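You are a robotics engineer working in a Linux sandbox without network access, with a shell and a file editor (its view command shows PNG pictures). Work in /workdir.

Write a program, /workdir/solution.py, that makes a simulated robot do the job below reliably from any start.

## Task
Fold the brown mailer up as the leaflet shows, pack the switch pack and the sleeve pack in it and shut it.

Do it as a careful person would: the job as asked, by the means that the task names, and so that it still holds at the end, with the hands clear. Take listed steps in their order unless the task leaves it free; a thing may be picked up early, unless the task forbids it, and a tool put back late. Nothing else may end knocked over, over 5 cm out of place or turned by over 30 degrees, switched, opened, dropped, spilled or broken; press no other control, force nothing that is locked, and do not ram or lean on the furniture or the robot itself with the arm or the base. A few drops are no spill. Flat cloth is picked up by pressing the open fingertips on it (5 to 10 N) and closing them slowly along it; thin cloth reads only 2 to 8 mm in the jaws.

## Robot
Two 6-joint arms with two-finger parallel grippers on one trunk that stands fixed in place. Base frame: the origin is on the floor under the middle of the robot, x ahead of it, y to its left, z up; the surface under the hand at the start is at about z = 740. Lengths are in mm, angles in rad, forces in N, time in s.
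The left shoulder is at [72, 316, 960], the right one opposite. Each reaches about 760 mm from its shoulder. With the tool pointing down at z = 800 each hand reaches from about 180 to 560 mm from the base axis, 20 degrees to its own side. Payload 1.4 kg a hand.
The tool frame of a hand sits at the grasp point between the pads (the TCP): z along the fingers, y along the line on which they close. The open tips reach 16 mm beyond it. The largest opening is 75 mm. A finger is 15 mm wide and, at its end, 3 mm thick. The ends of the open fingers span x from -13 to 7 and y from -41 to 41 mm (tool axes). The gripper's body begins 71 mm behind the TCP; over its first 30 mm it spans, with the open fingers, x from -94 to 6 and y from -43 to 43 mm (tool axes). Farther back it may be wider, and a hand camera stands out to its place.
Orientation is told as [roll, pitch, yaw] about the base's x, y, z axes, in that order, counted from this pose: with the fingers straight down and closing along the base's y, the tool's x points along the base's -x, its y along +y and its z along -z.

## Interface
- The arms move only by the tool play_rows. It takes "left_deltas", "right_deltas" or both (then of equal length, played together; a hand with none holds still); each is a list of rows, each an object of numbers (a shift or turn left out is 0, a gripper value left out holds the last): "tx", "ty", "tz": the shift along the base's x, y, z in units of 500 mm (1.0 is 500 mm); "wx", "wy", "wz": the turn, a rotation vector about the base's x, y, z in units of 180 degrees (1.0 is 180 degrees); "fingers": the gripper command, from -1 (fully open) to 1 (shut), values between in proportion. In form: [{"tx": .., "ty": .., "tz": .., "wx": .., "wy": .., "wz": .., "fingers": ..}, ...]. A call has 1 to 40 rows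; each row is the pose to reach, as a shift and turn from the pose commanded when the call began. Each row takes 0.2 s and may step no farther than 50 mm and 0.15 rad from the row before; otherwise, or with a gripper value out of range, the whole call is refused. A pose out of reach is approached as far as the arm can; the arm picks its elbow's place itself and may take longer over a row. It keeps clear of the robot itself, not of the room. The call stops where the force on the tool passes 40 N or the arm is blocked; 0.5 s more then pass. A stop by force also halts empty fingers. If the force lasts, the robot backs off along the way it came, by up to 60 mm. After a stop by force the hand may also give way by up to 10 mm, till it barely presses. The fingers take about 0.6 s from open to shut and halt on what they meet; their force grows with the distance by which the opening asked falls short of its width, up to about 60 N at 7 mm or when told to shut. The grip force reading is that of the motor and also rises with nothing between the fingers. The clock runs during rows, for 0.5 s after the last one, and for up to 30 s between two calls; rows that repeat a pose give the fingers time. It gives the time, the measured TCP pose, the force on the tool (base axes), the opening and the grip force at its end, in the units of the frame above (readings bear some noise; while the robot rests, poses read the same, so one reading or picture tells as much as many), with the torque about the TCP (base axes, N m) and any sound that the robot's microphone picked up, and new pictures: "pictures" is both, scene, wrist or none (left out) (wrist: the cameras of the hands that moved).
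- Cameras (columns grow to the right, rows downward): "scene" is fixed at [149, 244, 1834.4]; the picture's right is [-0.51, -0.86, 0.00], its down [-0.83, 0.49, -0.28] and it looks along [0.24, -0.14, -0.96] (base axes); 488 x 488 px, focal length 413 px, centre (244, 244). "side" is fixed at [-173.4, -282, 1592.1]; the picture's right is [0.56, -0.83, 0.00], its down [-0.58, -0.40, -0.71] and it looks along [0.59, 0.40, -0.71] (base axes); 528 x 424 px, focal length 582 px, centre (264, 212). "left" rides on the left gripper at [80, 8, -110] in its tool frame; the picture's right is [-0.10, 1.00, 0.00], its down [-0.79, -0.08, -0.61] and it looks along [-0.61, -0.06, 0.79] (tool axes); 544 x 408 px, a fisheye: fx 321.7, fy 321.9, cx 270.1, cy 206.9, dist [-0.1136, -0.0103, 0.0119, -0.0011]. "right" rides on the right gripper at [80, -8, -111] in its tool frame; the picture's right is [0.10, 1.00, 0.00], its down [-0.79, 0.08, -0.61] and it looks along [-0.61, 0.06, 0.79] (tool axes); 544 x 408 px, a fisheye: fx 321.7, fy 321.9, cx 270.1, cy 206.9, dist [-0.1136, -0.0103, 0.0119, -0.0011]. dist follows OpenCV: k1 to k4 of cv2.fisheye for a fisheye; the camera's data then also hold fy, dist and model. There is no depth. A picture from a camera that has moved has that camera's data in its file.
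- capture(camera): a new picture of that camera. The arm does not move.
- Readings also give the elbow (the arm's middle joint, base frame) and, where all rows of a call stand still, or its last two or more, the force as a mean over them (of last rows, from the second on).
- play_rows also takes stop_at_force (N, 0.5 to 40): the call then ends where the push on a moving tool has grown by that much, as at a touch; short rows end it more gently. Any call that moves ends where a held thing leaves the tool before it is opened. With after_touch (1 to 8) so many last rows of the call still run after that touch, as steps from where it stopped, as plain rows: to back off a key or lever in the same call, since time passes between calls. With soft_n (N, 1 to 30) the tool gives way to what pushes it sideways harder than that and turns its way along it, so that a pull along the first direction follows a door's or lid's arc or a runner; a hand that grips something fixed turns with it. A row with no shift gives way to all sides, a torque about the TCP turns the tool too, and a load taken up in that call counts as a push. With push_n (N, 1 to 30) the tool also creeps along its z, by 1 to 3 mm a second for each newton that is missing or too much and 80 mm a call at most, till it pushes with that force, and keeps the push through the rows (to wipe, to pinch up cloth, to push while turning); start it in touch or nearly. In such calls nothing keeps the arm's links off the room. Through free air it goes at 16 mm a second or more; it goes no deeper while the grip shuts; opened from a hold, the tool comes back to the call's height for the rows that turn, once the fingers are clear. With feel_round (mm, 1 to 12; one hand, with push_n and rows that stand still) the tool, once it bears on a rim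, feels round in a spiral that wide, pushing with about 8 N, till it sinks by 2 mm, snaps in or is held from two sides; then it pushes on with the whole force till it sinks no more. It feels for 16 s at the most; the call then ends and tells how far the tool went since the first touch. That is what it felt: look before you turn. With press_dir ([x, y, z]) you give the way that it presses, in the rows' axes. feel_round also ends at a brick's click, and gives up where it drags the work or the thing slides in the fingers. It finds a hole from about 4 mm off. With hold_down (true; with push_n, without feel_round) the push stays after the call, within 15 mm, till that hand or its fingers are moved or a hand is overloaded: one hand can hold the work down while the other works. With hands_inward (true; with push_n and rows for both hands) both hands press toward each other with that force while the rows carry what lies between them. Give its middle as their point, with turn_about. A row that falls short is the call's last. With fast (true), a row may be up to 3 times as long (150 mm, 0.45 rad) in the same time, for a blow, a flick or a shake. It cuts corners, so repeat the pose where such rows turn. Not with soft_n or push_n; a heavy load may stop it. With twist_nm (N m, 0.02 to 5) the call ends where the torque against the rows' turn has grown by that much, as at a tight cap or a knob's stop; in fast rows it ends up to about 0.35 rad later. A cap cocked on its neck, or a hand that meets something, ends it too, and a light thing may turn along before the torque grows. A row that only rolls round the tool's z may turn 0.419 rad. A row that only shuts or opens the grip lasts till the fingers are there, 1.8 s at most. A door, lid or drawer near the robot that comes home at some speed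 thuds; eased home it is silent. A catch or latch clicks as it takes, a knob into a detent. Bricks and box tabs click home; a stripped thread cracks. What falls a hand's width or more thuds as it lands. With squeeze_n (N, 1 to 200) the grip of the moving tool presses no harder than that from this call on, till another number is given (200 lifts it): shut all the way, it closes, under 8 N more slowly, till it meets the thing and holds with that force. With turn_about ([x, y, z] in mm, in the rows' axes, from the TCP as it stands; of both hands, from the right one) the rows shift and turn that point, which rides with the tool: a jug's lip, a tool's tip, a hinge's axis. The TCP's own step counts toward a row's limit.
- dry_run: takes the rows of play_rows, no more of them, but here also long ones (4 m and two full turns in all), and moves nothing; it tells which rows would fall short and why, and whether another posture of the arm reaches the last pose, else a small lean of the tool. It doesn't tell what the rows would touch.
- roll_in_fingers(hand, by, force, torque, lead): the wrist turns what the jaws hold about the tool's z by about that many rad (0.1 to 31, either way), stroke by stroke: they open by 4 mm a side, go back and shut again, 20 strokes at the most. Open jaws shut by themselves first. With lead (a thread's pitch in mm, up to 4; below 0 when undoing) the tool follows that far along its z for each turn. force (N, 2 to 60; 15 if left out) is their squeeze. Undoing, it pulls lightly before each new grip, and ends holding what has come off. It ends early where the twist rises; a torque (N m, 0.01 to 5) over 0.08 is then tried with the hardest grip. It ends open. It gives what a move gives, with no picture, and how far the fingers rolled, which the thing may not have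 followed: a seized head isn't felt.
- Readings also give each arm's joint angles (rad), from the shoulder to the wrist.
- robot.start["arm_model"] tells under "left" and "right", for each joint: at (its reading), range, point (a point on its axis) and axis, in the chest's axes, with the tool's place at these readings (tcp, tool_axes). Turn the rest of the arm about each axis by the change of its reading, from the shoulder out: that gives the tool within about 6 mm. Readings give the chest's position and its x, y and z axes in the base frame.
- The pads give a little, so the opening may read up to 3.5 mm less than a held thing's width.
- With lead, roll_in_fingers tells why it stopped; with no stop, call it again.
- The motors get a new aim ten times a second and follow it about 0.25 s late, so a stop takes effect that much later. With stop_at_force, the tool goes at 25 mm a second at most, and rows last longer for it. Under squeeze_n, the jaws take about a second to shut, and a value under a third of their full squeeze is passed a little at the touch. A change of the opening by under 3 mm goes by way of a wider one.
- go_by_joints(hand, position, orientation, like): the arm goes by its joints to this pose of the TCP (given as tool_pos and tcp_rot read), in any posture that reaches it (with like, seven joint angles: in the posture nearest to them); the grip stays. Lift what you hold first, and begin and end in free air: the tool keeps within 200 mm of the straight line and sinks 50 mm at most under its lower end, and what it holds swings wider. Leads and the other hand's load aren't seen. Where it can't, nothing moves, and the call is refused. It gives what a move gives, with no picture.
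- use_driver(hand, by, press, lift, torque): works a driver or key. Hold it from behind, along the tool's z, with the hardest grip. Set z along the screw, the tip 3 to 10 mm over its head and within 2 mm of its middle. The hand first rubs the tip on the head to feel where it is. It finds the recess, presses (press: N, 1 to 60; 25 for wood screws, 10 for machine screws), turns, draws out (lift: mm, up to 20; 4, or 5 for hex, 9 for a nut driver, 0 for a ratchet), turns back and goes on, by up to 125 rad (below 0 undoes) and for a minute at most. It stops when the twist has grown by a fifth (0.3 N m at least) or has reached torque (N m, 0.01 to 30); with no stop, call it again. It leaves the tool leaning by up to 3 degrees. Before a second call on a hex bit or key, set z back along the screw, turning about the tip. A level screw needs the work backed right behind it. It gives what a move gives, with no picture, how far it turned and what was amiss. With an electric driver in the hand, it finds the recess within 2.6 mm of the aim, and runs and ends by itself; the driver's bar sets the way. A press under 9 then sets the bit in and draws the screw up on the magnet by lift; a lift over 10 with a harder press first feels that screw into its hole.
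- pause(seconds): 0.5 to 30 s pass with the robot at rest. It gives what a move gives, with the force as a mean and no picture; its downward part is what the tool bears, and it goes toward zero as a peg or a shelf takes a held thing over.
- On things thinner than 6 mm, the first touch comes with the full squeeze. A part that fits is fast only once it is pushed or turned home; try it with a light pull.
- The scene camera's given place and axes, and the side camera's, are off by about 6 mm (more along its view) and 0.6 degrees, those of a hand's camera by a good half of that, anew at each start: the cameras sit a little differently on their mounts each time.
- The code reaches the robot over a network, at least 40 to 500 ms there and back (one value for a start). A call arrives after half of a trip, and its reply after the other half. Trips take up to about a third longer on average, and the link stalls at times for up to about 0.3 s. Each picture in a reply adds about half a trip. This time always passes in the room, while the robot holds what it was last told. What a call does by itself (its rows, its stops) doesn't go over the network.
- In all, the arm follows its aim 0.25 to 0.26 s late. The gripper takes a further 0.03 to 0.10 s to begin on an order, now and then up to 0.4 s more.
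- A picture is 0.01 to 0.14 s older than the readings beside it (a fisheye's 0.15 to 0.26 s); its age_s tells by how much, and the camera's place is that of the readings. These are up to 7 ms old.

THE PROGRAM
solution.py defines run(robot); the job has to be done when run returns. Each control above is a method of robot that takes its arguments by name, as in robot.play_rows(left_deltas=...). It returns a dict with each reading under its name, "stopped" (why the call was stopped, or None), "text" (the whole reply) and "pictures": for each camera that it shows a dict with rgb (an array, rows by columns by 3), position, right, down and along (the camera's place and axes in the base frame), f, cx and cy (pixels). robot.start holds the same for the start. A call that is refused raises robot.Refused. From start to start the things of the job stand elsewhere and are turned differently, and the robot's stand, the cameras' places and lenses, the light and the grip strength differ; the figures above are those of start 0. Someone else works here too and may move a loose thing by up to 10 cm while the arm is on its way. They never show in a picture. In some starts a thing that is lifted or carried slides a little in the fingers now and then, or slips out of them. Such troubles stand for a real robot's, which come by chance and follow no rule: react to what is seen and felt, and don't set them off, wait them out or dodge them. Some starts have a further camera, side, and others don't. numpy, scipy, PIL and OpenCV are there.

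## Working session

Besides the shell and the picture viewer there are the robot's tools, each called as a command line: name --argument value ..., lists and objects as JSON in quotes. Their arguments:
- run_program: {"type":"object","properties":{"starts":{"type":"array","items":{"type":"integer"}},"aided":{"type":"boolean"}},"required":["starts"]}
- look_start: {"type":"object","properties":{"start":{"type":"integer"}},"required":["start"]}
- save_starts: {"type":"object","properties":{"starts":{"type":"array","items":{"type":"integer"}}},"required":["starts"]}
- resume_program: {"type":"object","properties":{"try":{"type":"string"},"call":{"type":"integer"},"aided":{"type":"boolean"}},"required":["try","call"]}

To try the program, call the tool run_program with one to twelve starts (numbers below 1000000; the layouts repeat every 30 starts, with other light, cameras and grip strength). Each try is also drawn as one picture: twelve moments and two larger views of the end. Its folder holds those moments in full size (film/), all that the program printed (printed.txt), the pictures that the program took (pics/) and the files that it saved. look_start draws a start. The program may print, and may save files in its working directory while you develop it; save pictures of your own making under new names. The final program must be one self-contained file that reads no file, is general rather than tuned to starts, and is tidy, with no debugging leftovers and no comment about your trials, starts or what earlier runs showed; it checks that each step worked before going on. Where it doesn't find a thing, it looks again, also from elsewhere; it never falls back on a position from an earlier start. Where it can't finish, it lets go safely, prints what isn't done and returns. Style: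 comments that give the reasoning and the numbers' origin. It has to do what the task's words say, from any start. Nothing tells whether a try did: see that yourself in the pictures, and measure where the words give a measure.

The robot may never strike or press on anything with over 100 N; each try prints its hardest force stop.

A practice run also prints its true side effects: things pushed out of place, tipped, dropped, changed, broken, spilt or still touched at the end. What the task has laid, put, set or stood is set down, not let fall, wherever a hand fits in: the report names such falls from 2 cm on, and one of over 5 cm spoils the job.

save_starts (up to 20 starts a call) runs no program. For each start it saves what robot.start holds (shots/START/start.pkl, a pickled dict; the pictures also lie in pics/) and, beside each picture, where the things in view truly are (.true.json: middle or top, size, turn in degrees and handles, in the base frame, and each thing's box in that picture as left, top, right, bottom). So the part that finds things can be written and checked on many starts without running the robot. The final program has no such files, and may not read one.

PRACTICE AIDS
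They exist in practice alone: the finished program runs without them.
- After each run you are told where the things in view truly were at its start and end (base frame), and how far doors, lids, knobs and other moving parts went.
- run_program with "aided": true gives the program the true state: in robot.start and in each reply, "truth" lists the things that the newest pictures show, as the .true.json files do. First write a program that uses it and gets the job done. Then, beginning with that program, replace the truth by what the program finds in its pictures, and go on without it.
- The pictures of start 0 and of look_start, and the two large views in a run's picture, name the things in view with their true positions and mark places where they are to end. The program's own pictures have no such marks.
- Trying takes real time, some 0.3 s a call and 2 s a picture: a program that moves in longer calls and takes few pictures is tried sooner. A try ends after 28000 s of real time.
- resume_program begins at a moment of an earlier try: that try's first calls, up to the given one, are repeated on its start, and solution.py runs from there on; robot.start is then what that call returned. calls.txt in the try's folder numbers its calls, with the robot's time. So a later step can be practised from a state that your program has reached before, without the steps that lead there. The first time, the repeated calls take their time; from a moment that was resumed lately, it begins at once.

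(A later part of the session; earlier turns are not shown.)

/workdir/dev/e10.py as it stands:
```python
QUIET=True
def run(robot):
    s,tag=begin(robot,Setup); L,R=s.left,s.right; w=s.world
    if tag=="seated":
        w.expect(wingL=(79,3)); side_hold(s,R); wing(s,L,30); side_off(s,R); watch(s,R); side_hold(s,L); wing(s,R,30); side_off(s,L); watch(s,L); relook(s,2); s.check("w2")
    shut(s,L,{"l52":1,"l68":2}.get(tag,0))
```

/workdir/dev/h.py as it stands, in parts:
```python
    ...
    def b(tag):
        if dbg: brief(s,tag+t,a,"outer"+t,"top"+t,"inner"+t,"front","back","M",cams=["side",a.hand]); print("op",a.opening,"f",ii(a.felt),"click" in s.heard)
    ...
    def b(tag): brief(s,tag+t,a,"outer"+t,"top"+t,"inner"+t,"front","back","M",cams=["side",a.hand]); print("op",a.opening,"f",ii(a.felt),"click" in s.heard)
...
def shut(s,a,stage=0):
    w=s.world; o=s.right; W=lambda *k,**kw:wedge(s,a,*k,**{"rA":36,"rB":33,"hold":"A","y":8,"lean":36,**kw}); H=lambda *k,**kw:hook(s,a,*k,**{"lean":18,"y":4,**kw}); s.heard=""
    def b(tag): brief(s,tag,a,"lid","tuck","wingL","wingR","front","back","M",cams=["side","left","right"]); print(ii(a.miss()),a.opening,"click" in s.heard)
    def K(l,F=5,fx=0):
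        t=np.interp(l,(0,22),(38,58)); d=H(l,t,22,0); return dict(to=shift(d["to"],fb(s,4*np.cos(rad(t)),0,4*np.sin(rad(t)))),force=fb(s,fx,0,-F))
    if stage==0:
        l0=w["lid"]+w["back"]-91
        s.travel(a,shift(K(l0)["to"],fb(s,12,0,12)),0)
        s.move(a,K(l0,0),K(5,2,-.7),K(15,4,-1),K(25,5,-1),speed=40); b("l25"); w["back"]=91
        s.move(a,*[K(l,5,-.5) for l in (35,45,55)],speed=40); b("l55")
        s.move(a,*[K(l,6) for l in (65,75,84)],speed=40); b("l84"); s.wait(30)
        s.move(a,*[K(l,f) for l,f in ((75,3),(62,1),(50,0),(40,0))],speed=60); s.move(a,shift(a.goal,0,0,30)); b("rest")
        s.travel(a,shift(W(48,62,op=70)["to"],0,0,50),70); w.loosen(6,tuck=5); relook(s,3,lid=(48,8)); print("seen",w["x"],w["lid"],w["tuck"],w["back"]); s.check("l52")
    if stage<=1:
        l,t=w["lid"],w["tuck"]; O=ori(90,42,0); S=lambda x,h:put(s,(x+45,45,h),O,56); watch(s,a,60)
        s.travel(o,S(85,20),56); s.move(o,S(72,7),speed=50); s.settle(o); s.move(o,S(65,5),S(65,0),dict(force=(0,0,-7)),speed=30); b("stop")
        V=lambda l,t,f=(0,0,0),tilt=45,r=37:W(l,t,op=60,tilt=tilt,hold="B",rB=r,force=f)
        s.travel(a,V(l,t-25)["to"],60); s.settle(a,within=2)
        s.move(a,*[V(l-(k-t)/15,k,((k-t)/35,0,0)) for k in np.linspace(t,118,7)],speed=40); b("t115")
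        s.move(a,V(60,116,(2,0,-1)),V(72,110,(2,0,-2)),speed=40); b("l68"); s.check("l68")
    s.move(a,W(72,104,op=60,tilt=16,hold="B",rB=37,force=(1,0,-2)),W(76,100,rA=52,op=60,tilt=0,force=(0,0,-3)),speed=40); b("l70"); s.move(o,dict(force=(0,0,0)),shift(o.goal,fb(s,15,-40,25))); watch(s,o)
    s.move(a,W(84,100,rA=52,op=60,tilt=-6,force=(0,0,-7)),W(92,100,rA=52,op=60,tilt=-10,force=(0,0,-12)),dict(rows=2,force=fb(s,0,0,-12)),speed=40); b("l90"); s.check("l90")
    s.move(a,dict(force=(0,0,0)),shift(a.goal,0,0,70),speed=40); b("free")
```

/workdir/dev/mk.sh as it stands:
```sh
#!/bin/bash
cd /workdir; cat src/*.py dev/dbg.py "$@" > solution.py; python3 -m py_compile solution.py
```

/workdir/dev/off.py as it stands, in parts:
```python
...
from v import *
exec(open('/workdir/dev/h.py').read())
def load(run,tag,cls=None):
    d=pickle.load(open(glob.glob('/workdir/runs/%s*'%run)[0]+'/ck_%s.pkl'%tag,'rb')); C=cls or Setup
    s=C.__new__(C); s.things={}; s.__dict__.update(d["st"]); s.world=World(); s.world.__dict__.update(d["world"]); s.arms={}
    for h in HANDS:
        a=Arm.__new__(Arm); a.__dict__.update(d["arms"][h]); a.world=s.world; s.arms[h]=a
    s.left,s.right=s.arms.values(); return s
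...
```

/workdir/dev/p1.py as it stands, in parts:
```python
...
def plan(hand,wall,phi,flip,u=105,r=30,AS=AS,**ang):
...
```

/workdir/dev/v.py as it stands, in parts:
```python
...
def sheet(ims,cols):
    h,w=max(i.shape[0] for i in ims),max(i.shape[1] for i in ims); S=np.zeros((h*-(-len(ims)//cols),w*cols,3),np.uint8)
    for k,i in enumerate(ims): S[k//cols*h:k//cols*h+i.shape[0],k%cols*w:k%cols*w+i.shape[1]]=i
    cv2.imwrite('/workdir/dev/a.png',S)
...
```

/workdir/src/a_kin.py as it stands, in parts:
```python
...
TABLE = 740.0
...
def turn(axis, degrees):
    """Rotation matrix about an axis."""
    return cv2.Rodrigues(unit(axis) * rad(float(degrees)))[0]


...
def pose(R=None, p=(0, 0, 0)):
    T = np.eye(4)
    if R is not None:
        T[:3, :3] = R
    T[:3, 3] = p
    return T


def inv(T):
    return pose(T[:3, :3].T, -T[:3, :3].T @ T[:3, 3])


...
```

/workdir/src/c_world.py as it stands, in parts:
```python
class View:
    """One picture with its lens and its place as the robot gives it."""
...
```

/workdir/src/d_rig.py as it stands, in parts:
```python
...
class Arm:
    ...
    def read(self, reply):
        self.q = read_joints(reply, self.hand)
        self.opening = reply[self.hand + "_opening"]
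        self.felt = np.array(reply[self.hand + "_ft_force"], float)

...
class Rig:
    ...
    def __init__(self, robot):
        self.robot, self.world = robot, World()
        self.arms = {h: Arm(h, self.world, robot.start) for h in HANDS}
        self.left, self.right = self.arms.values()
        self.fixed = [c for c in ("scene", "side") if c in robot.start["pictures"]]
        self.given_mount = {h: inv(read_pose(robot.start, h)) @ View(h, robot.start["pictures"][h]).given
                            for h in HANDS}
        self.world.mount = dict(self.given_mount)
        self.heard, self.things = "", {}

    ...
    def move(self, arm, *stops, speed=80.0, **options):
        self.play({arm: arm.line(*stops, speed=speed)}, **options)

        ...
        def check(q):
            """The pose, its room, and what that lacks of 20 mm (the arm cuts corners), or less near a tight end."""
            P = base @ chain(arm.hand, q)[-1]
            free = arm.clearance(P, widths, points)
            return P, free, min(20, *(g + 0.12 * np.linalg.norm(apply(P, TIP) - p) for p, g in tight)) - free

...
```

resume_program --try "runs/066_start26" --call 461 --aided true

```text
start 26: the program crashed; ended at 1252 s after 34 calls; force stops 0; side effects: sm box flap is still touched; picture: runs/069_start26/film.png
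truly, at the start (base frame, mm): brown mailer middle [392.0, 27.0, 742.0], turned -76.0 degrees; switch pack middle [404.0, -317.0, 749.0], turned -107.0 degrees; brown mailer inside top [395.0, 28.0, 743.0], turned -76.0 degrees; sleeve pack middle [565.0, 377.0, 748.0], turned 3.0 degrees; brown mailer right front ear middle [336.0, -105.0, 742.0], turned to -0.0 degrees (shut 90.0, open 0.0); brown mailer right outer wall middle [421.0, -93.0, 742.0], turned to -0.0 degrees (shut 90.0, open 0.0); brown mailer right wall top middle [429.0, -126.0, 742.0], turned to -0.0 degrees (shut 90.0, open 0.0); brown mailer right inner wall middle [437.0, -158.0, 742.0], turned to -0.0 degrees (shut 90.0, open 0.0); brown mailer front wall middle [307.0, 7.0, 742.0], turned to -0.0 degrees (shut 90.0, open 0.0); brown mailer right back ear middle [502.0, -64.0, 742.0], turned to -0.0 degrees (shut 90.0, open 0.0); brown mailer back wall middle [476.0, 48.0, 742.0], turned to -0.0 degrees (shut 90.0, open 0.0); brown mailer left front ear middle [281.0, 119.0, 742.0], turned to -0.0 degrees (shut 90.0, open 0.0); brown mailer left inner wall middle [346.0, 213.0, 742.0], turned to -0.0 degrees (shut 90.0, open 0.0); brown mailer left outer wall middle [362.0, 148.0, 742.0], turned to -0.0 degrees (shut 90.0, open 0.0); brown mailer right lid wing middle [584.0, -33.0, 742.0], turned to -0.0 degrees (shut 90.0, open 0.0); brown mailer left wall top middle [354.0, 181.0, 742.0], turned to -0.0 degrees (shut 90.0, open 0.0)
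truly, at the end (base frame, mm): brown mailer middle [330.0, 9.0, 780.0], turned -90.0 degrees; switch pack middle [358.0, 8.0, 768.0], turned -90.0 degrees; brown mailer inside top [334.0, 10.0, 778.0], turned -90.0 degrees; sleeve pack middle [374.0, 10.0, 777.0], turned -90.0 degrees; brown mailer lid middle [421.0, 10.0, 835.0], turned to 47.2 degrees (shut 90.0, open 0.0); brown mailer tuck flap middle [397.0, 10.0, 895.0], turned to 80.8 degrees (shut 90.0, open 0.0); brown mailer left lid wing middle [398.0, 92.0, 837.0], turned to 88.8 degrees (shut 90.0, open 0.0); brown mailer left wall top middle [372.0, 100.0, 824.0], turned to 88.7 degrees (shut 90.0, open 0.0); brown mailer back wall middle [395.0, 10.0, 761.0], turned to 83.7 degrees (shut 90.0, open 0.0); brown mailer front wall middle [309.0, 9.0, 842.0], turned to 86.0 degrees (shut 90.0, open 0.0); brown mailer right lid wing middle [398.0, -71.0, 837.0], turned to 92.8 degrees (shut 90.0, open 0.0); brown mailer left inner wall middle [352.0, 96.0, 803.0], turned to 90.6 degrees (shut 90.0, open 0.0); brown mailer left outer wall middle [351.0, 103.0, 802.0], turned to 89.5 degrees (shut 90.0, open 0.0); brown mailer right wall top middle [373.0, -81.0, 825.0], turned to 80.9 degrees (shut 90.0, open 0.0); brown mailer left front ear middle [327.0, 100.0, 826.0], turned to 89.5 degrees (shut 90.0, open 0.0); brown mailer right inner wall middle [353.0, -77.0, 803.0], turned to 98.3 degrees (shut 90.0, open 0.0)
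truly, parts that move: brown mailer right front ear turns from 90 (shut) to 0 (open) degrees: -0 at the start, -0 to 89.5 on the way, 89.5 at the end; brown mailer right outer wall turns from 90 (shut) to 0 (open) degrees: -0 at the start, -0 to 89.6 on the way, 89.6 at the end; brown mailer right wall top turns from 90 (shut) to 0 (open) degrees: -0 at the start, -0 to 80.9 on the way, 80.9 at the end; brown mailer right inner wall turns from 90 (shut) to 0 (open) degrees: -0 at the start, -0 to 98.4 on the way, 98.3 at the end; brown mailer front wall turns from 90 (shut) to 0 (open) degrees: -0 at the start, -0 to 86 on the way, 86 at the end; brown mailer right back ear turns from 90 (shut) to 0 (open) degrees: -0 at the start, -0 to -0 on the way, -0 at the end; brown mailer back wall turns from 90 (shut) to 0 (open) degrees: -0 at the start, -0 to 91.3 on the way, 83.7 at the end; brown mailer left front ear turns from 90 (shut) to 0 (open) degrees: -0 at the start, -0 to 89.5 on the way, 89.5 at the end
resumed /workdir/runs/066_start26/ck_l52.pkl mismatch 0.3
stop (-69,203,150) lid=52.4 tuck=51.9 wingL=88.8 wingR=92.9 front=86.0 back=91.3 M=(397, 8, 741, -91, 0); (4,4,0) 60.1 False
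t115 (-23,4,121) lid=52.0 tuck=112.4 wingL=88.8 wingR=92.8 front=86.0 back=91.2 M=(397, 8, 741, -91, 0); (-3,-1,0) 60.1 False
l68 (-24,9,84) lid=53.8 tuck=67.5 wingL=88.8 wingR=92.8 front=86.0 back=91.2 M=(397, 8, 741, -91, 0); (7,4,6) 59.7 False
l70 (10,-1,108) lid=14.6 tuck=84.3 wingL=88.8 wingR=92.8 front=86.0 back=91.2 M=(396, 4, 742, -89, 0); (42,-6,29) 59.9 False
l90 (44,0,90) lid=59.9 tuck=84.0 wingL=88.8 wingR=92.8 front=86.0 back=83.7 M=(398, 4, 777, -89, 39); (76,-6,22) 61.0 False
   # 495 stopped in row 7 (left hand): the held thing left the tool; the commanded pose is now the measured one
Traceback (most recent call last):
  File "solution.py", line 1231, in run
    shut(s,L,{"l52":1,"l68":2}.get(tag,0))
    ~~~~^^^^^^^^^^^^^^^^^^^^^^^^^^^^^^^^^^
  File "solution.py", line 1225, in shut
    s.move(a,dict(force=(0,0,0)),shift(a.goal,0,0,70),speed=40); b("free")
    ~~~~~~^^^^^^^^^^^^^^^^^^^^^^^^^^^^^^^^^^^^^^^^^^^^^^^^^^^^^
  File "solution.py", line 771, in move
    self.play({arm: arm.line(*stops, speed=speed)}, **options)
    ~~~~~~~~~^^^^^^^^^^^^^^^^^^^^^^^^^^^^^^^^^^^^^^^^^^^^^^^^^
  File "solution.py", line 731, in play
    raise Trouble(why)
<run_path>.Trouble: stopped in row 7 (left hand): the held thing left the tool; the commanded pose is now the measured one
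```

```bash
cd /workdir; python3 - <<'E'
s=open('dev/h.py').read()
s=s.replace('''s.move(a,V(60,116,(2,0,-1)),V(72,110,(2,0,-2)),speed=40); b("l68"); s.check("l68")''','''s.check("t115")
    U=lambda l,t,f,**k:W(l,t,hold="B",rA=38,rB=36,force=f,**k)
    if stage<=1.5:
        s.move(a,U(50,116,(1.5,0,0),op=56),U(51,114,(1,0,0)),dict(rows=2),speed=40); b("clamp")
        s.move(a,U(60,114,(.5,0,-1)),U(69,114,(.5,0,-2)),speed=40); b("l68"); s.check("l68")''')
s=s.replace('W(72,104,op=60,tilt=16,hold="B",rB=37,force=(1,0,-2)),W(76,100,rA=52,op=60,tilt=0,force=(0,0,-3))','W(70,100,rA=38,op=52,tilt=18,force=(0,0,-2)),W(76,100,rA=38,op=56,tilt=8,force=(0,0,-3))')
s=s.replace("rA=52,op=60","rA=38,op=56")
open('dev/h.py','w').write(s)
E
sed -i 's/"l52":1,/"l52":1,"t115":1.5,/' dev/e10.py; bash dev/mk.sh dev/h.py dev/e10.py
```

```text
(no output)
```

resume_program --try "runs/066_start26" --call 461 --aided true

```text
start 26: the program ran to its end; ended at 1258 s after 43 calls; force stops 0; side effects: none; picture: runs/070_start26/film.png
truly, at the start (base frame, mm): brown mailer middle [392.0, 27.0, 742.0], turned -76.0 degrees; switch pack middle [404.0, -317.0, 749.0], turned -107.0 degrees; brown mailer inside top [395.0, 28.0, 743.0], turned -76.0 degrees; sleeve pack middle [565.0, 377.0, 748.0], turned 3.0 degrees; brown mailer right front ear middle [336.0, -105.0, 742.0], turned to -0.0 degrees (shut 90.0, open 0.0); brown mailer right outer wall middle [421.0, -93.0, 742.0], turned to -0.0 degrees (shut 90.0, open 0.0); brown mailer right wall top middle [429.0, -126.0, 742.0], turned to -0.0 degrees (shut 90.0, open 0.0); brown mailer right inner wall middle [437.0, -158.0, 742.0], turned to -0.0 degrees (shut 90.0, open 0.0); brown mailer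 front wall middle [307.0, 7.0, 742.0], turned to -0.0 degrees (shut 90.0, open 0.0); brown mailer right back ear middle [502.0, -64.0, 742.0], turned to -0.0 degrees (shut 90.0, open 0.0); brown mailer back wall middle [476.0, 48.0, 742.0], turned to -0.0 degrees (shut 90.0, open 0.0); brown mailer left front ear middle [281.0, 119.0, 742.0], turned to -0.0 degrees (shut 90.0, open 0.0); brown mailer left inner wall middle [346.0, 213.0, 742.0], turned to -0.0 degrees (shut 90.0, open 0.0); brown mailer left outer wall middle [362.0, 148.0, 742.0], turned to -0.0 degrees (shut 90.0, open 0.0); brown mailer right lid wing middle [584.0, -33.0, 742.0], turned to -0.0 degrees (shut 90.0, open 0.0); brown mailer left wall top middle [354.0, 181.0, 742.0], turned to -0.0 degrees (shut 90.0, open 0.0)
truly, at the end (base frame, mm): brown mailer middle [394.0, 10.0, 741.0], turned -90.0 degrees; brown mailer lid middle [394.0, 10.0, 800.0], turned to 91.2 degrees (shut 90.0, open 0.0); brown mailer left wall top middle [394.0, 101.0, 803.0], turned to 88.8 degrees (shut 90.0, open 0.0); brown mailer tuck flap middle [340.0, 11.0, 771.0], turned to 88.3 degrees (shut 90.0, open 0.0); brown mailer front wall middle [334.0, 11.0, 772.0], turned to 83.9 degrees (shut 90.0, open 0.0); brown mailer left lid wing middle [395.0, 93.0, 778.0], turned to 89.0 degrees (shut 90.0, open 0.0); brown mailer left front ear middle [360.0, 101.0, 773.0], turned to 89.5 degrees (shut 90.0, open 0.0); brown mailer left inner wall middle [394.0, 97.0, 773.0], turned to 90.5 degrees (shut 90.0, open 0.0); brown mailer right wall top middle [394.0, -80.0, 803.0], turned to 80.8 degrees (shut 90.0, open 0.0); brown mailer left outer wall middle [394.0, 104.0, 772.0], turned to 89.5 degrees (shut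 90.0, open 0.0); brown mailer back wall middle [450.0, 10.0, 772.0], turned to 91.2 degrees (shut 90.0, open 0.0); brown mailer right front ear middle [359.0, -80.0, 773.0], turned to 89.5 degrees (shut 90.0, open 0.0); brown mailer right inner wall middle [394.0, -76.0, 774.0], turned to 98.4 degrees (shut 90.0, open 0.0); brown mailer right outer wall middle [394.0, -83.0, 772.0], turned to 89.6 degrees (shut 90.0, open 0.0)
truly, parts that move: brown mailer right front ear turns from 90 (shut) to 0 (open) degrees: -0 at the start, -0 to 89.5 on the way, 89.5 at the end; brown mailer right outer wall turns from 90 (shut) to 0 (open) degrees: -0 at the start, -0 to 89.6 on the way, 89.6 at the end; brown mailer right wall top turns from 90 (shut) to 0 (open) degrees: -0 at the start, -0 to 80.8 on the way, 80.8 at the end; brown mailer right inner wall turns from 90 (shut) to 0 (open) degrees: -0 at the start, -0 to 98.4 on the way, 98.4 at the end; brown mailer front wall turns from 90 (shut) to 0 (open) degrees: -0 at the start, -0 to 86 on the way, 83.9 at the end; brown mailer right back ear turns from 90 (shut) to 0 (open) degrees: -0 at the start, -0 to -0 on the way, -0 at the end; brown mailer back wall turns from 90 (shut) to 0 (open) degrees: -0 at the start, -0 to 91.3 on the way, 91.2 at the end; brown mailer left front ear turns from 90 (shut) to 0 (open) degrees: -0 at the start, -0 to 89.5 on the way, 89.5 at the end
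resumed /workdir/runs/066_start26/ck_l52.pkl mismatch 0.3
stop (-70,203,150) lid=52.4 tuck=51.9 wingL=88.8 wingR=92.9 front=86.0 back=91.3 M=(397, 8, 741, -90, 0); (3,4,0) 60.1 False
t115 (-24,7,118) lid=52.5 tuck=112.1 wingL=88.8 wingR=92.9 front=86.0 back=91.2 M=(397, 8, 741, -90, 0); (-4,2,-2) 60.3 False
clamp (-25,4,104) lid=52.0 tuck=111.4 wingL=88.8 wingR=None front=86.0 back=91.2 M=(397, 9, 741, -90, 0); (-1,-1,1) 44.2 False
l68 (-35,5,74) lid=73.3 tuck=107.7 wingL=88.8 wingR=None front=86.0 back=91.2 M=(397, 9, 741, -90, 0); (-3,0,-3) 44.2 False
l70 (-40,9,74) lid=79.3 tuck=96.1 wingL=88.8 wingR=None front=83.9 back=91.2 M=(394, 10, 741, -90, 0); (4,4,-3) 56.3 False
l90 (-40,10,69) lid=91.2 tuck=88.2 wingL=89.0 wingR=None front=83.9 back=91.2 M=(394, 10, 741, -90, 0); (5,5,3) 55.5 False
free (-41,8,133) lid=91.2 tuck=88.3 wingL=89.0 wingR=None front=83.9 back=91.2 M=(394, 10, 741, -90, 0); (4,3,-4) 56.1 False
```

```bash
cd /workdir
cp dev/h.py dev/old/h_worked.py; grep CHECK runs/070*/report.txt; cd dev; python3 v.py 070 3 0.8 l68:left free:side free:right
```

```text
CHECKPOINT t115 call 480
CHECKPOINT l68 call 489
CHECKPOINT l90 call 500
```

View /workdir/dev/a.png

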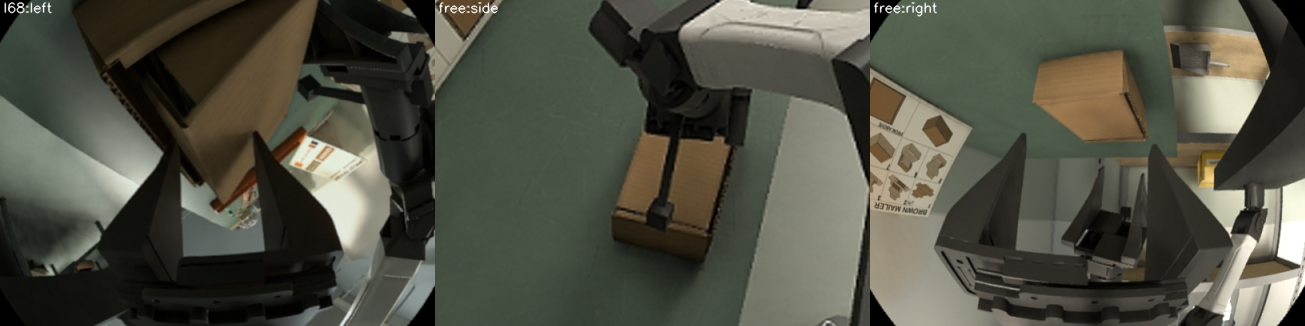

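```bash
cd /workdir/dev; cat > st.py <<'E'
from q import *
import pickle,json
def start(k):
    d=pickle.load(open('/workdir/shots/%d/start.pkl'%k,'rb')); tr={}
    for f in glob.glob('/workdir/shots/%d/pics/*.true.json'%k):
        j=json.load(open(f)); tr.update({t['name']:t for t in (j if isinstance(j,list) else j['things'])})
    return d,tr
E
python3 - <<'E'
from st import *
from v import sheet
ims=[]; names={}
for k in range(30):
    d,tr=start(k); v=View("scene",d["pictures"]["scene"])
    c,seen=v.plan(v.given,np.arange(1000,80,-4.5),np.arange(750,-650,-4.5),TABLE)
    im=c[...,::-1].astype(np.uint8).copy(); cv2.putText(im,str(k),(3,12),0,.45,(0,255,255)); ims.append(im)
    for n,t in tr.items():
        if not n.startswith("brown mailer "): names.setdefault(n,set()).add(tuple(t.get("size",())))
sheet(ims,6); print(names)
E
```

```text
{'brown mailer': {(186.0, 113.0, 3.0)}, 'switch pack': {(115.0, 54.0, 18.0)}, 'sleeve pack': {(105.0, 46.0, 17.0)}, 'scrap tray': {(110.0, 360.0, 28.0)}, 'rusty switch': {(24.0, 19.0, 8.0)}, 'switch lead': {()}, 'bright switch': {(24.0, 19.0, 8.0)}, 'parts bin': {(150.0, 235.0, 125.0)}}
```

View /workdir/dev/a.png

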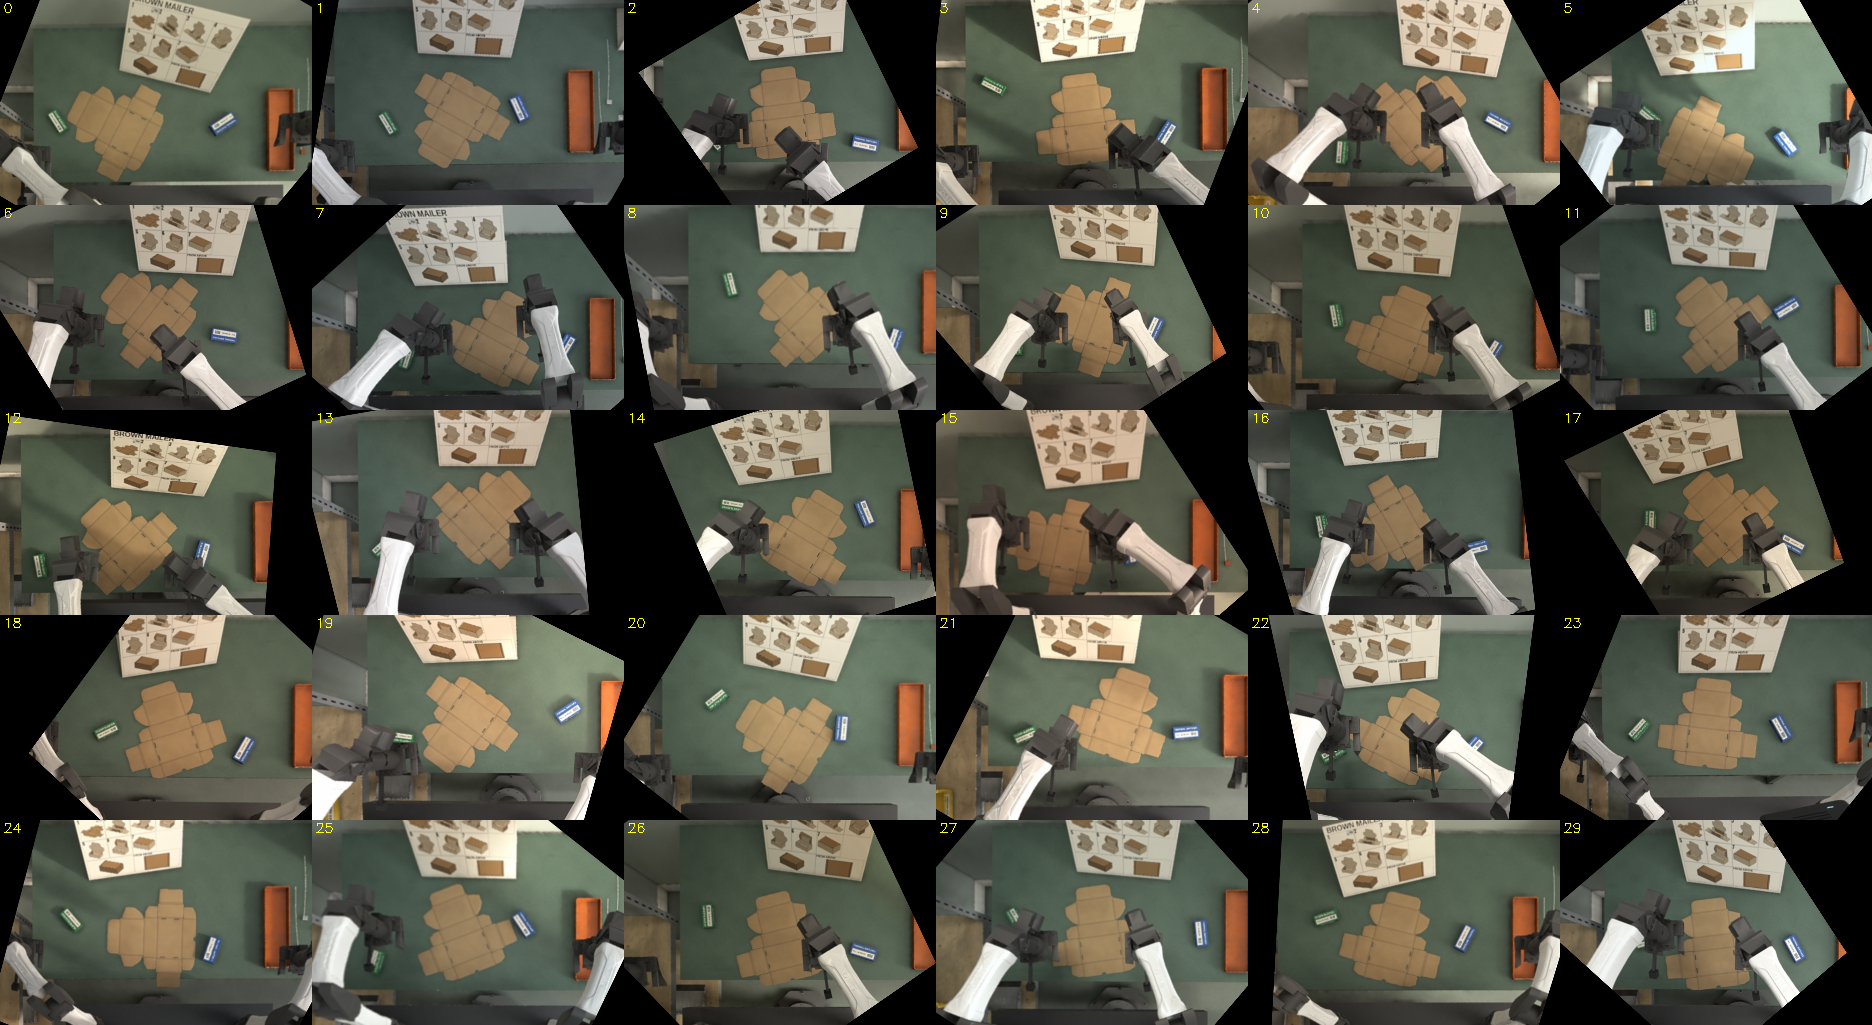

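```bash
cd /workdir/dev; python3 - <<'E'
from st import *
from v import sheet
ims=[]
for k in range(30):
    d,tr=start(k); f=lambda n:"(%d,%d,%d)"%(*tr[n]["centre"][:2],tr[n]["yaw"]) if n in tr else "-"
    print(k,"L",np.round(d["left_tool_pos"]).astype(int),"R",np.round(d["right_tool_pos"]).astype(int),"M",f("brown mailer"),f("switch pack"),f("sleeve pack"),f("scrap tray"))
    for c in ("scene","left","right"):
        v=View(c,d["pictures"][c])
        for n in ("switch pack","sleeve pack"):
            if n not in tr or (c=="scene" and k%3): continue
            p=tr[n]["centre"]; im,seen=v.plan(v.given,p[0]+np.arange(90,-90,-1.5),p[1]+np.arange(90,-90,-1.5),758)
            if seen.mean()>.9: ims.append(im[...,::-1].astype(np.uint8))
sheet(ims[:55],11)
E
```

```text
0 L [191 525 978] R [ 307 -381  951] M (401,179,-28) (436,-243,123) (453,497,-148) (405,-490,-90)
1 L [ 231  501 1008] R [ 291 -423  956] M (538,83,60) (524,-172,-156) (467,415,-149) (505,-440,-90)
2 L [355 170 951] R [ 256  -89 1017] M (422,13,-83) (360,-340,-102) (382,327,-140) -
3 L [ 232  502 1010] R [269 -48 998] M (389,71,-83) (399,-279,-32) (617,483,-118) -
4 L [318 109 956] R [ 294 -153 1022] M (432,13,-140) (452,-385,-118) (316,304,176) -
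5 L [301 260 955] R [ 297 -400  953] M (339,155,155) (345,-269,38) (466,333,-130) (405,-590,-90)
6 L [358 254 956] R [267 -64 986] M (483,35,-38) (423,-254,81) (446,407,-13) -
7 L [313 111 957] R [ 374 -230  956] M (353,-45,-119) (373,-377,-31) (332,332,-18) -
8 L [290 420 955] R [ 285 -173 1010] M (454,-96,-45) (377,-462,162) (627,268,15) -
9 L [302 147 985] R [ 306 -135  957] M (428,-3,-19) (414,-225,155) (356,388,-178) -
10 L [239 495 992] R [ 313 -112  982] M (368,95,-111) (349,-347,149) (510,352,-170) -
11 L [260 467 955] R [ 312 -114  957] M (424,-9,-51) (539,-273,-59) (487,331,-177) -
12 L [284 349 957] R [272  -9 988] M (356,150,-47) (352,-152,-17) (304,571,-170) -
13 L [ 321  229 1024] R [ 313 -114  995] M (459,46,-137) (384,-263,-144) (370,447,133) -
14 L [322  96 957] R [ 251 -478 1011] M (363,-32,-120) (531,-328,23) (558,260,81) (455,-540,-90)
15 L [321 327 956] R [272   2 979] M (374,162,-12) (363,-107,11) (271,523,-152) -
16 L [343 200 979] R [322 -92 956] M (485,55,30) (375,-273,-75) (466,409,-170) -
17 L [302 144 978] R [ 304 -137  957] M (481,-46,-48) (397,-300,62) (501,337,-2) -
18 L [338 511 952] R [ 317 -539  953] M (418,-23,-71) (401,-322,151) (480,284,-64) (505,-590,-90)
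19 L [ 298  152 1004] R [ 270 -459  955] M (545,37,54) (554,-392,-56) (435,346,82) (505,-590,-90)
20 L [267 461 960] R [ 258 -464  989] M (412,-38,-31) (489,-235,-5) (613,317,130) (505,-540,-90)
21 L [ 307  135 1014] R [ 246 -480 1020] M (490,-59,-108) (483,-373,-85) (468,338,-67) (555,-590,-90)
22 L [ 316  237 1000] R [270 -44 952] M (402,77,-117) (409,-253,-41) (383,360,119) -
23 L [283 570 952] R [ 361 -472  952] M (432,86,-97) (485,-244,-151) (484,394,137) (505,-540,-90)
24 L [306 544 958] R [ 276 -445  979] M (462,-12,-2) (407,-201,161) (545,431,41) (505,-490,-90)
25 L [368 274 952] R [ 286 -424  988] M (421,47,-69) (523,-206,-146) (354,451,163) (455,-490,-90)
26 L [252 482 955] R [ 308 -126  979] M (392,27,-76) (404,-317,-107) (565,377,3) -
27 L [357 172 952] R [ 353 -175  952] M (428,16,-82) (496,-431,-174) (553,394,31) -
28 L [272 581 958] R [ 292 -413  973] M (381,109,-104) (457,-226,153) (547,391,-72) (455,-490,-90)
29 L [356 169 952] R [ 306 -126  951] M (354,57,-83) (412,-296,-151) (442,360,-74) -
```

View /workdir/dev/a.png

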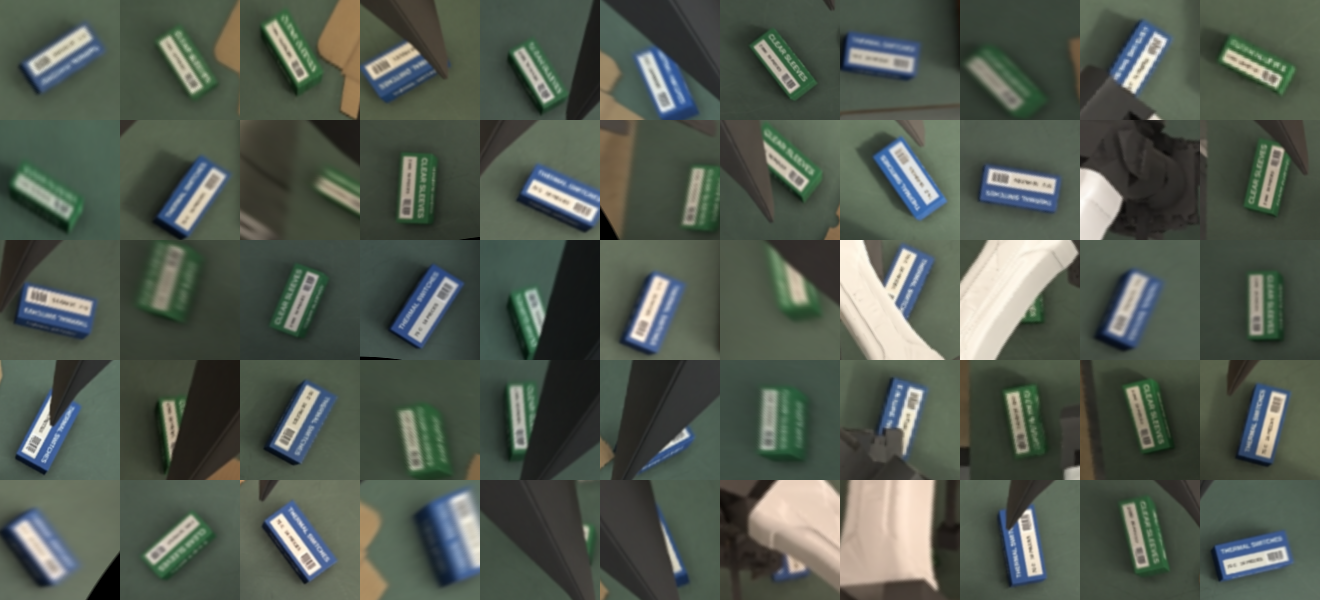

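```bash
cd /workdir/dev; python3 - <<'E'
from st import *
from v import sheet
ims=[]
for n in ("switch pack","sleeve pack"):
  for k in (0,1,19,20,23,24,28,18):
    d,tr=start(k); v=View("scene",d["pictures"]["scene"]); p=tr[n]["centre"]
    M=pose(turn(Z,tr[n]["yaw"]),(p[0],p[1],0))
    im,seen=v.plan(inv(M)@v.given,np.arange(-80,80,1.),np.arange(-50,50,1.),758)
    L=np.log((im+8)/(np.median(im.reshape(-1,3),0)+8))
    ink=L@((-.5,-.5,1) if n[1]=="w" else (-.5,1,-.5))
    print(n,k,np.median(im.reshape(-1,3),0),np.percentile(ink,(5,50,80,90,98)),np.percentile(L.min(2),(5,85,95)))
    ims.append(np.vstack([im[...,::-1]]+[np.repeat(np.clip(128+x*250,0,255)[...,None],3,2) for x in (ink,L.min(2))]).astype(np.uint8))
sheet(ims,16)
E
```

```text
switch pack 0 [77.28 91.47 79.91] [-0.08 -0.04  0.25  0.39  0.48] [-0.32  0.48  0.76]
switch pack 1 [76.15 91.31 88.47] [-0.06 -0.03  0.32  0.43  0.51] [-0.53  0.43  0.73]
switch pack 19 [124.67 136.54 119.38] [-0.06  0.01  0.34  0.49  0.57] [-0.34  0.36  0.57]
switch pack 20 [103.41 120.21 106.73] [-0.05 -0.01  0.28  0.42  0.5 ] [-0.46  0.39  0.63]
switch pack 23 [82.93 96.41 87.7 ] [-0.05 -0.02  0.35  0.47  0.56] [-0.75  0.41  0.74]
switch pack 24 [80.3  93.77 84.42] [-0.06 -0.02  0.33  0.47  0.59] [-0.52  0.46  0.77]
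switch pack 28 [80.66 92.92 81.67] [-0.06 -0.03  0.29  0.42  0.52] [-0.44  0.48  0.76]
switch pack 18 [80.38 88.85 78.92] [-0.09 -0.08  0.29  0.42  0.51] [-0.49  0.53  0.8 ]
sleeve pack 0 [69.65 83.87 65.51] [-0.14 -0.02  0.04  0.11  0.2 ] [-0.29  0.46  0.73]
sleeve pack 1 [66.65 82.13 73.78] [-0.12 -0.02  0.06  0.14  0.24] [-0.26  0.31  0.69]
sleeve pack 19 [76.17 82.4  72.36] [-0.1  -0.08  0.07  0.16  0.3 ] [-0.76  0.21  0.82]
sleeve pack 20 [ 89.98 107.47  88.37] [-0.13 -0.01  0.06  0.14  0.24] [-0.29  0.33  0.62]
sleeve pack 23 [74.31 91.05 74.43] [-0.16 -0.05  0.05  0.13  0.22] [-0.32  0.3   0.67]
sleeve pack 24 [76.99 90.22 74.5 ] [-0.13 -0.01  0.06  0.14  0.25] [-0.46  0.46  0.74]
sleeve pack 28 [71.38 84.42 67.51] [-0.14 -0.02  0.06  0.13  0.2 ] [-0.33  0.4   0.66]
sleeve pack 18 [75.22 84.32 66.89] [-0.14 -0.02  0.05  0.15  0.22] [-0.3   0.44  0.74]
```

View /workdir/dev/a.png

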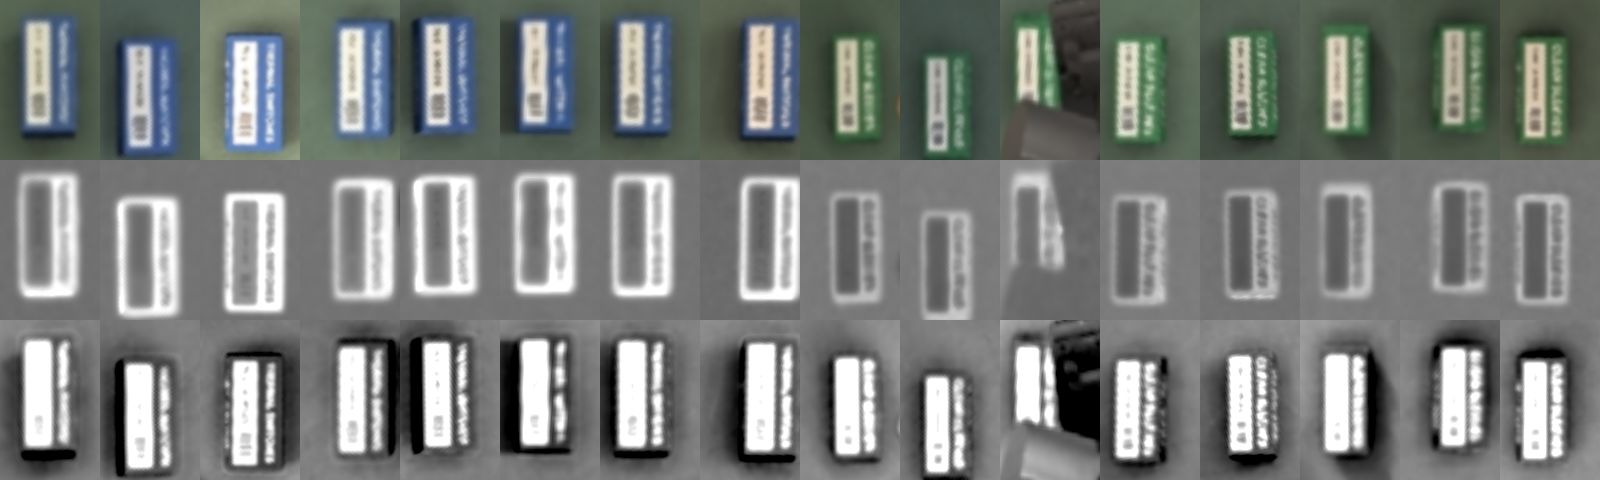

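```bash
cd /workdir; cat dev/e9.py dev/e8.py | cut -c1-260; for r in 058 060; do echo "## $r"; ls runs/$r*/ | head -20 | tr '\n' ' '; f=$(ls runs/$r*/solution.py 2>/dev/null); [ -n "$f" ] && sed -n '/^def run(robot)/,$p' $f | cut -c1-260; done; cat runs/060*/printed.txt | cut -c1-200 | tail -22
```

```text
def run(robot):
    s,tag=begin(robot,Setup)
    L,R=s.left,s.right; w=s.world
    if tag=="back":
        w.expect(x=(400,12),y=(-25,12),yaw=(-83,5),back=(74,4),lid=(0,2),wingL=(2,4))
        s.report("look",s.look("scene",rounds=10),s.look("left","right",rounds=10))
        lift(s,L,0,60,30)
        drag(s,428,-37,20)
        hold(s,L,0,163,-90,35,0,18); relook(s,2)
        pry(s,R,"fearR",-82,-90,90,52.3,-90,72); relook(s,1,fearR=(35,8)); s.check("pried")
    M0=w.floor(); M1=pose(turn(Z,-74),(398,-39,M0[2,3]))
    E=lambda a:np.interp(a,(0,45,90,147),(40,40,-3,-22)); W=lambda a,k=None,**kw:twist(s,R,"front",a,E(a),38,-1,M=between(M0,M1,min(a/45,1) if k is None else k),**kw)
    s.swing(R,W(0,out=60),36); s.move(R,W(0),speed=50); brief(s,"in",R,"fearR","front","M")
    s.move(R,dict(open=0,rows=3),dict(rows=2)); brief(s,"grip",R,"fearR","front","M"); print(R.opening)
    lift(s,L,0,40,60)
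    t0=0
    for top in (45,92,125,147):
        s.move(R,*[dict(to=W(t),force=(0,0,-min(9,2+t/12))) for t in np.linspace(t0,top,7)]); t0=top; brief(s,"a%d"%top,R,"front","fearR","M",cams=["side","left"]); print(R.opening)
    s.move(R,*[dict(to=W(t),force=(0,0,-(t-65)/8)) for t in np.linspace(t0,74,12)]); s.move(R,dict(open=36,rows=3),W(74,out=70))
    w.expect(x=(398,10),y=(-39,10),yaw=(-74,6),front=(74,4),fearR=(20,12),back=(73,3))
    s.report("look",s.look("scene",rounds=10),s.look("left","right",rounds=10)); s.check("front")
def run(robot):
    s,tag=begin(robot,Setup)
    L,R=s.left,s.right; w=s.world
    def A(t,r=74,F=None,op=0,y=66):
        c,n=np.cos(rad(t)),np.sin(rad(t)); N=np.array([-n,0,c]); F=0.6+t/140 if F is None else F
        O=ori(-75-min(t,75)/5,64,90)
        return dict(to=put(s,np.array([56.5+r*c,y,1.5+r*n])-(3+4*n)*N,O,op),force=fb(s,*(F*N)))
    if tag=="ear":
        lift(s,R,0,0,20); hold(s,R,160,-35,50,35,20)
        pry(s,L,"wingL",178,82,-90,52,90,36,tilt=25)
        lift(s,R,0,0,20); hold(s,R,-10,25,90,30,0)
        s.check("wing")
    S=lambda x,y,h:put(s,(x,y,h),ori(-75,64,90),60)
    s.swing(L,S(150,146,25),60)
    s.move(L,S(152,138,0),dict(to=S(156,104,0),force=fb(s,0,-1,-1)),speed=40); brief(s,"under",L,"wingL")
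    s.move(L,dict(to=S(156,96,12),force=fb(s,0,0,.6)),dict(to=S(148,66,16),force=fb(s,0,-1,.7)),A(15,op=60),speed=50); brief(s,"in",L,"wingL","back","lid","M")
    s.move(L,*[A(t,op=60) for t in range(20,71,10)]); brief(s,"a70",L,"wingL","back","lid","M",cams=["left","side"])
    s.move(L,*[A(t,F=0,op=60) for t in (55,40,22)]); brief(s,"a22",L,"wingL","back","M")
    s.move(L,A(20,F=0,y=170,op=60),dict(A(18,F=0,y=150),rows=4,open=0),A(18,F=0)); brief(s,"re",L,"wingL","back","M")
    lift(s,R,0,0,30); hold(s,R,0,-163,90,40,0,18)
    s.check("half")
    t0=30
    for top in (100,130,140,150):
        s.move(L,*[A(t) for t in range(t0,top+1,10)]); t0=top; brief(s,"b%d"%top,L,"back","lid","M",cams=["side","left"])
    s.move(L,*[A(t,F=0) for t in range(135,55,-15)]); lift(s,L,0,90,20);brief(s,"rest",L,"wingL","back","lid","M",cams=["side","left"])
    s.check("back")
## 058
calls.txt ck_downR.pkl film film.png joints.txt pics printed.txt report.txt shots.pkl solution.py def run(robot):
    s,tag=begin(robot,Setup); L,R=s.left,s.right; w=s.world
    if tag=="held2":
        w.expect(x=(423.5,2),y=(0,2),yaw=(-82,1),front=(88,1),bearL=(74,3)); relook(s,1); roll(s,R)
    latch(s,R)
## 060
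calls.txt ck_box.pkl ck_ear.pkl ck_side1.pkl film film.png joints.txt pics printed.txt report.txt shots.pkl solution.py def run(robot):
    s,tag=begin(robot,Setup); L,R=s.left,s.right; w=s.world
    if tag=="downR":
        latch(s,R); w.expect(outerR=(90,1),topR=(82,2),innerR=(98,2),fearR=(89.5,.3),bearR=(89.5,.3))
        s.move(L,dict(force=(0,0,0)),dict(open=24,rows=3),shift(L.goal,fb(s,-45,0,40)),speed=60); watch(s,L); relook(s,2)
        D=pose(None,(400,0,TABLE))@inv(bench(s)); s.move(R,dict(force=(0,0,-1)),dict(to=D@R.goal,force=(0,0,-1)),dict(force=(0,0,-8)),speed=40); w.expect(x=(400,4),y=(0,4),yaw=(-90,2)); relook(s,1); s.check("side1"); tag="side1"
    if tag=="side1":
        ears(s,L,10,"f"); s.check("ear"); tag="ear"
        assert s.last["fearL"]>60
    if tag=="ear":
        pry(s,L,"topL",0,157.6,-90,63,90,72); relook(s,1,topL=(22,5),innerL=(4,2),outerL=(0,2)); roll(s,L); latch(s,L)
        w.expect(outerL=(90,1),topL=(82,2),innerL=(98,2),fearL=(89.5,.3),bearL=(89.5,.3))
        for a in (L,R): s.move(a,dict(force=(0,0,0)),dict(open=28,rows=3),shift(a.goal,fb(s,-25,0,70)),speed=60); watch(s,a)
        relook(s,2); s.check("box")
resumed /workdir/runs/058_start26/ck_downR.pkl mismatch 0.3
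nearR (-6,-82,11) outerR=89.0 topR=98.2 innerR=58.9 front=87.6 back=89.8 M=(424, 5, 741, -81, 0); op 36.2 f (0,1,2) False
pinchR (-5,-90,12) outerR=90.0 topR=69.2 innerR=110.9 front=86.2 back=90.0 M=(425, 8, 742, -81, 0); op 8.5 f (2,2,0) False
pushR (-6,-88,11) outerR=89.8 topR=76.9 innerR=103.4 front=86.2 back=90.0 M=(425, 8, 741, -81, 0); op 9.3 f (3,2,8) False
hardR (-6,-89,10) outerR=89.7 topR=78.1 innerR=102.2 front=86.2 back=90.0 M=(425, 8, 741, -81, 0); op 8.5 f (1,0,5) False
fearL (-39,68,23) fearL=154.9 M=(401, 6, 742, -91, 0); (-3,7,-5)
pry (-1,172,55) topL=28.0; off (-3,177,66) topL=8.2 M=(400, 3, 741, -92, 0); downL (-2,68,46) outerL=90.6 topL=58.4 innerL=60.8 front=86.1 back=88.8 M=(401, 1, 741, -92, 0); op 48.2 f (-2,0,8) False
nearL (-11,85,11) outerL=89.0 topL=91.3 innerL=71.8 front=86.1 back=88.7 M=(401, 1, 741, -92, 0); op 35.4 f (0,-2,3) False
pinchL (-10,90,11) outerL=90.0 topL=69.2 innerL=110.8 front=86.1 back=88.7 M=(401, 2, 741, -92, 0); op 8.5 f (1,-4,-2) False
pushL (-11,88,10) outerL=89.7 topL=77.1 innerL=103.2 front=86.1 back=88.7 M=(401, 2, 741, -92, 0); op 9.7 f (0,-4,8) False
hardL (-11,89,10) outerL=89.7 topL=77.8 innerL=102.6 front=86.1 back=88.7 M=(401, 2, 741, -92, 0); op 8.7 f (-1,-2,5) False
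```

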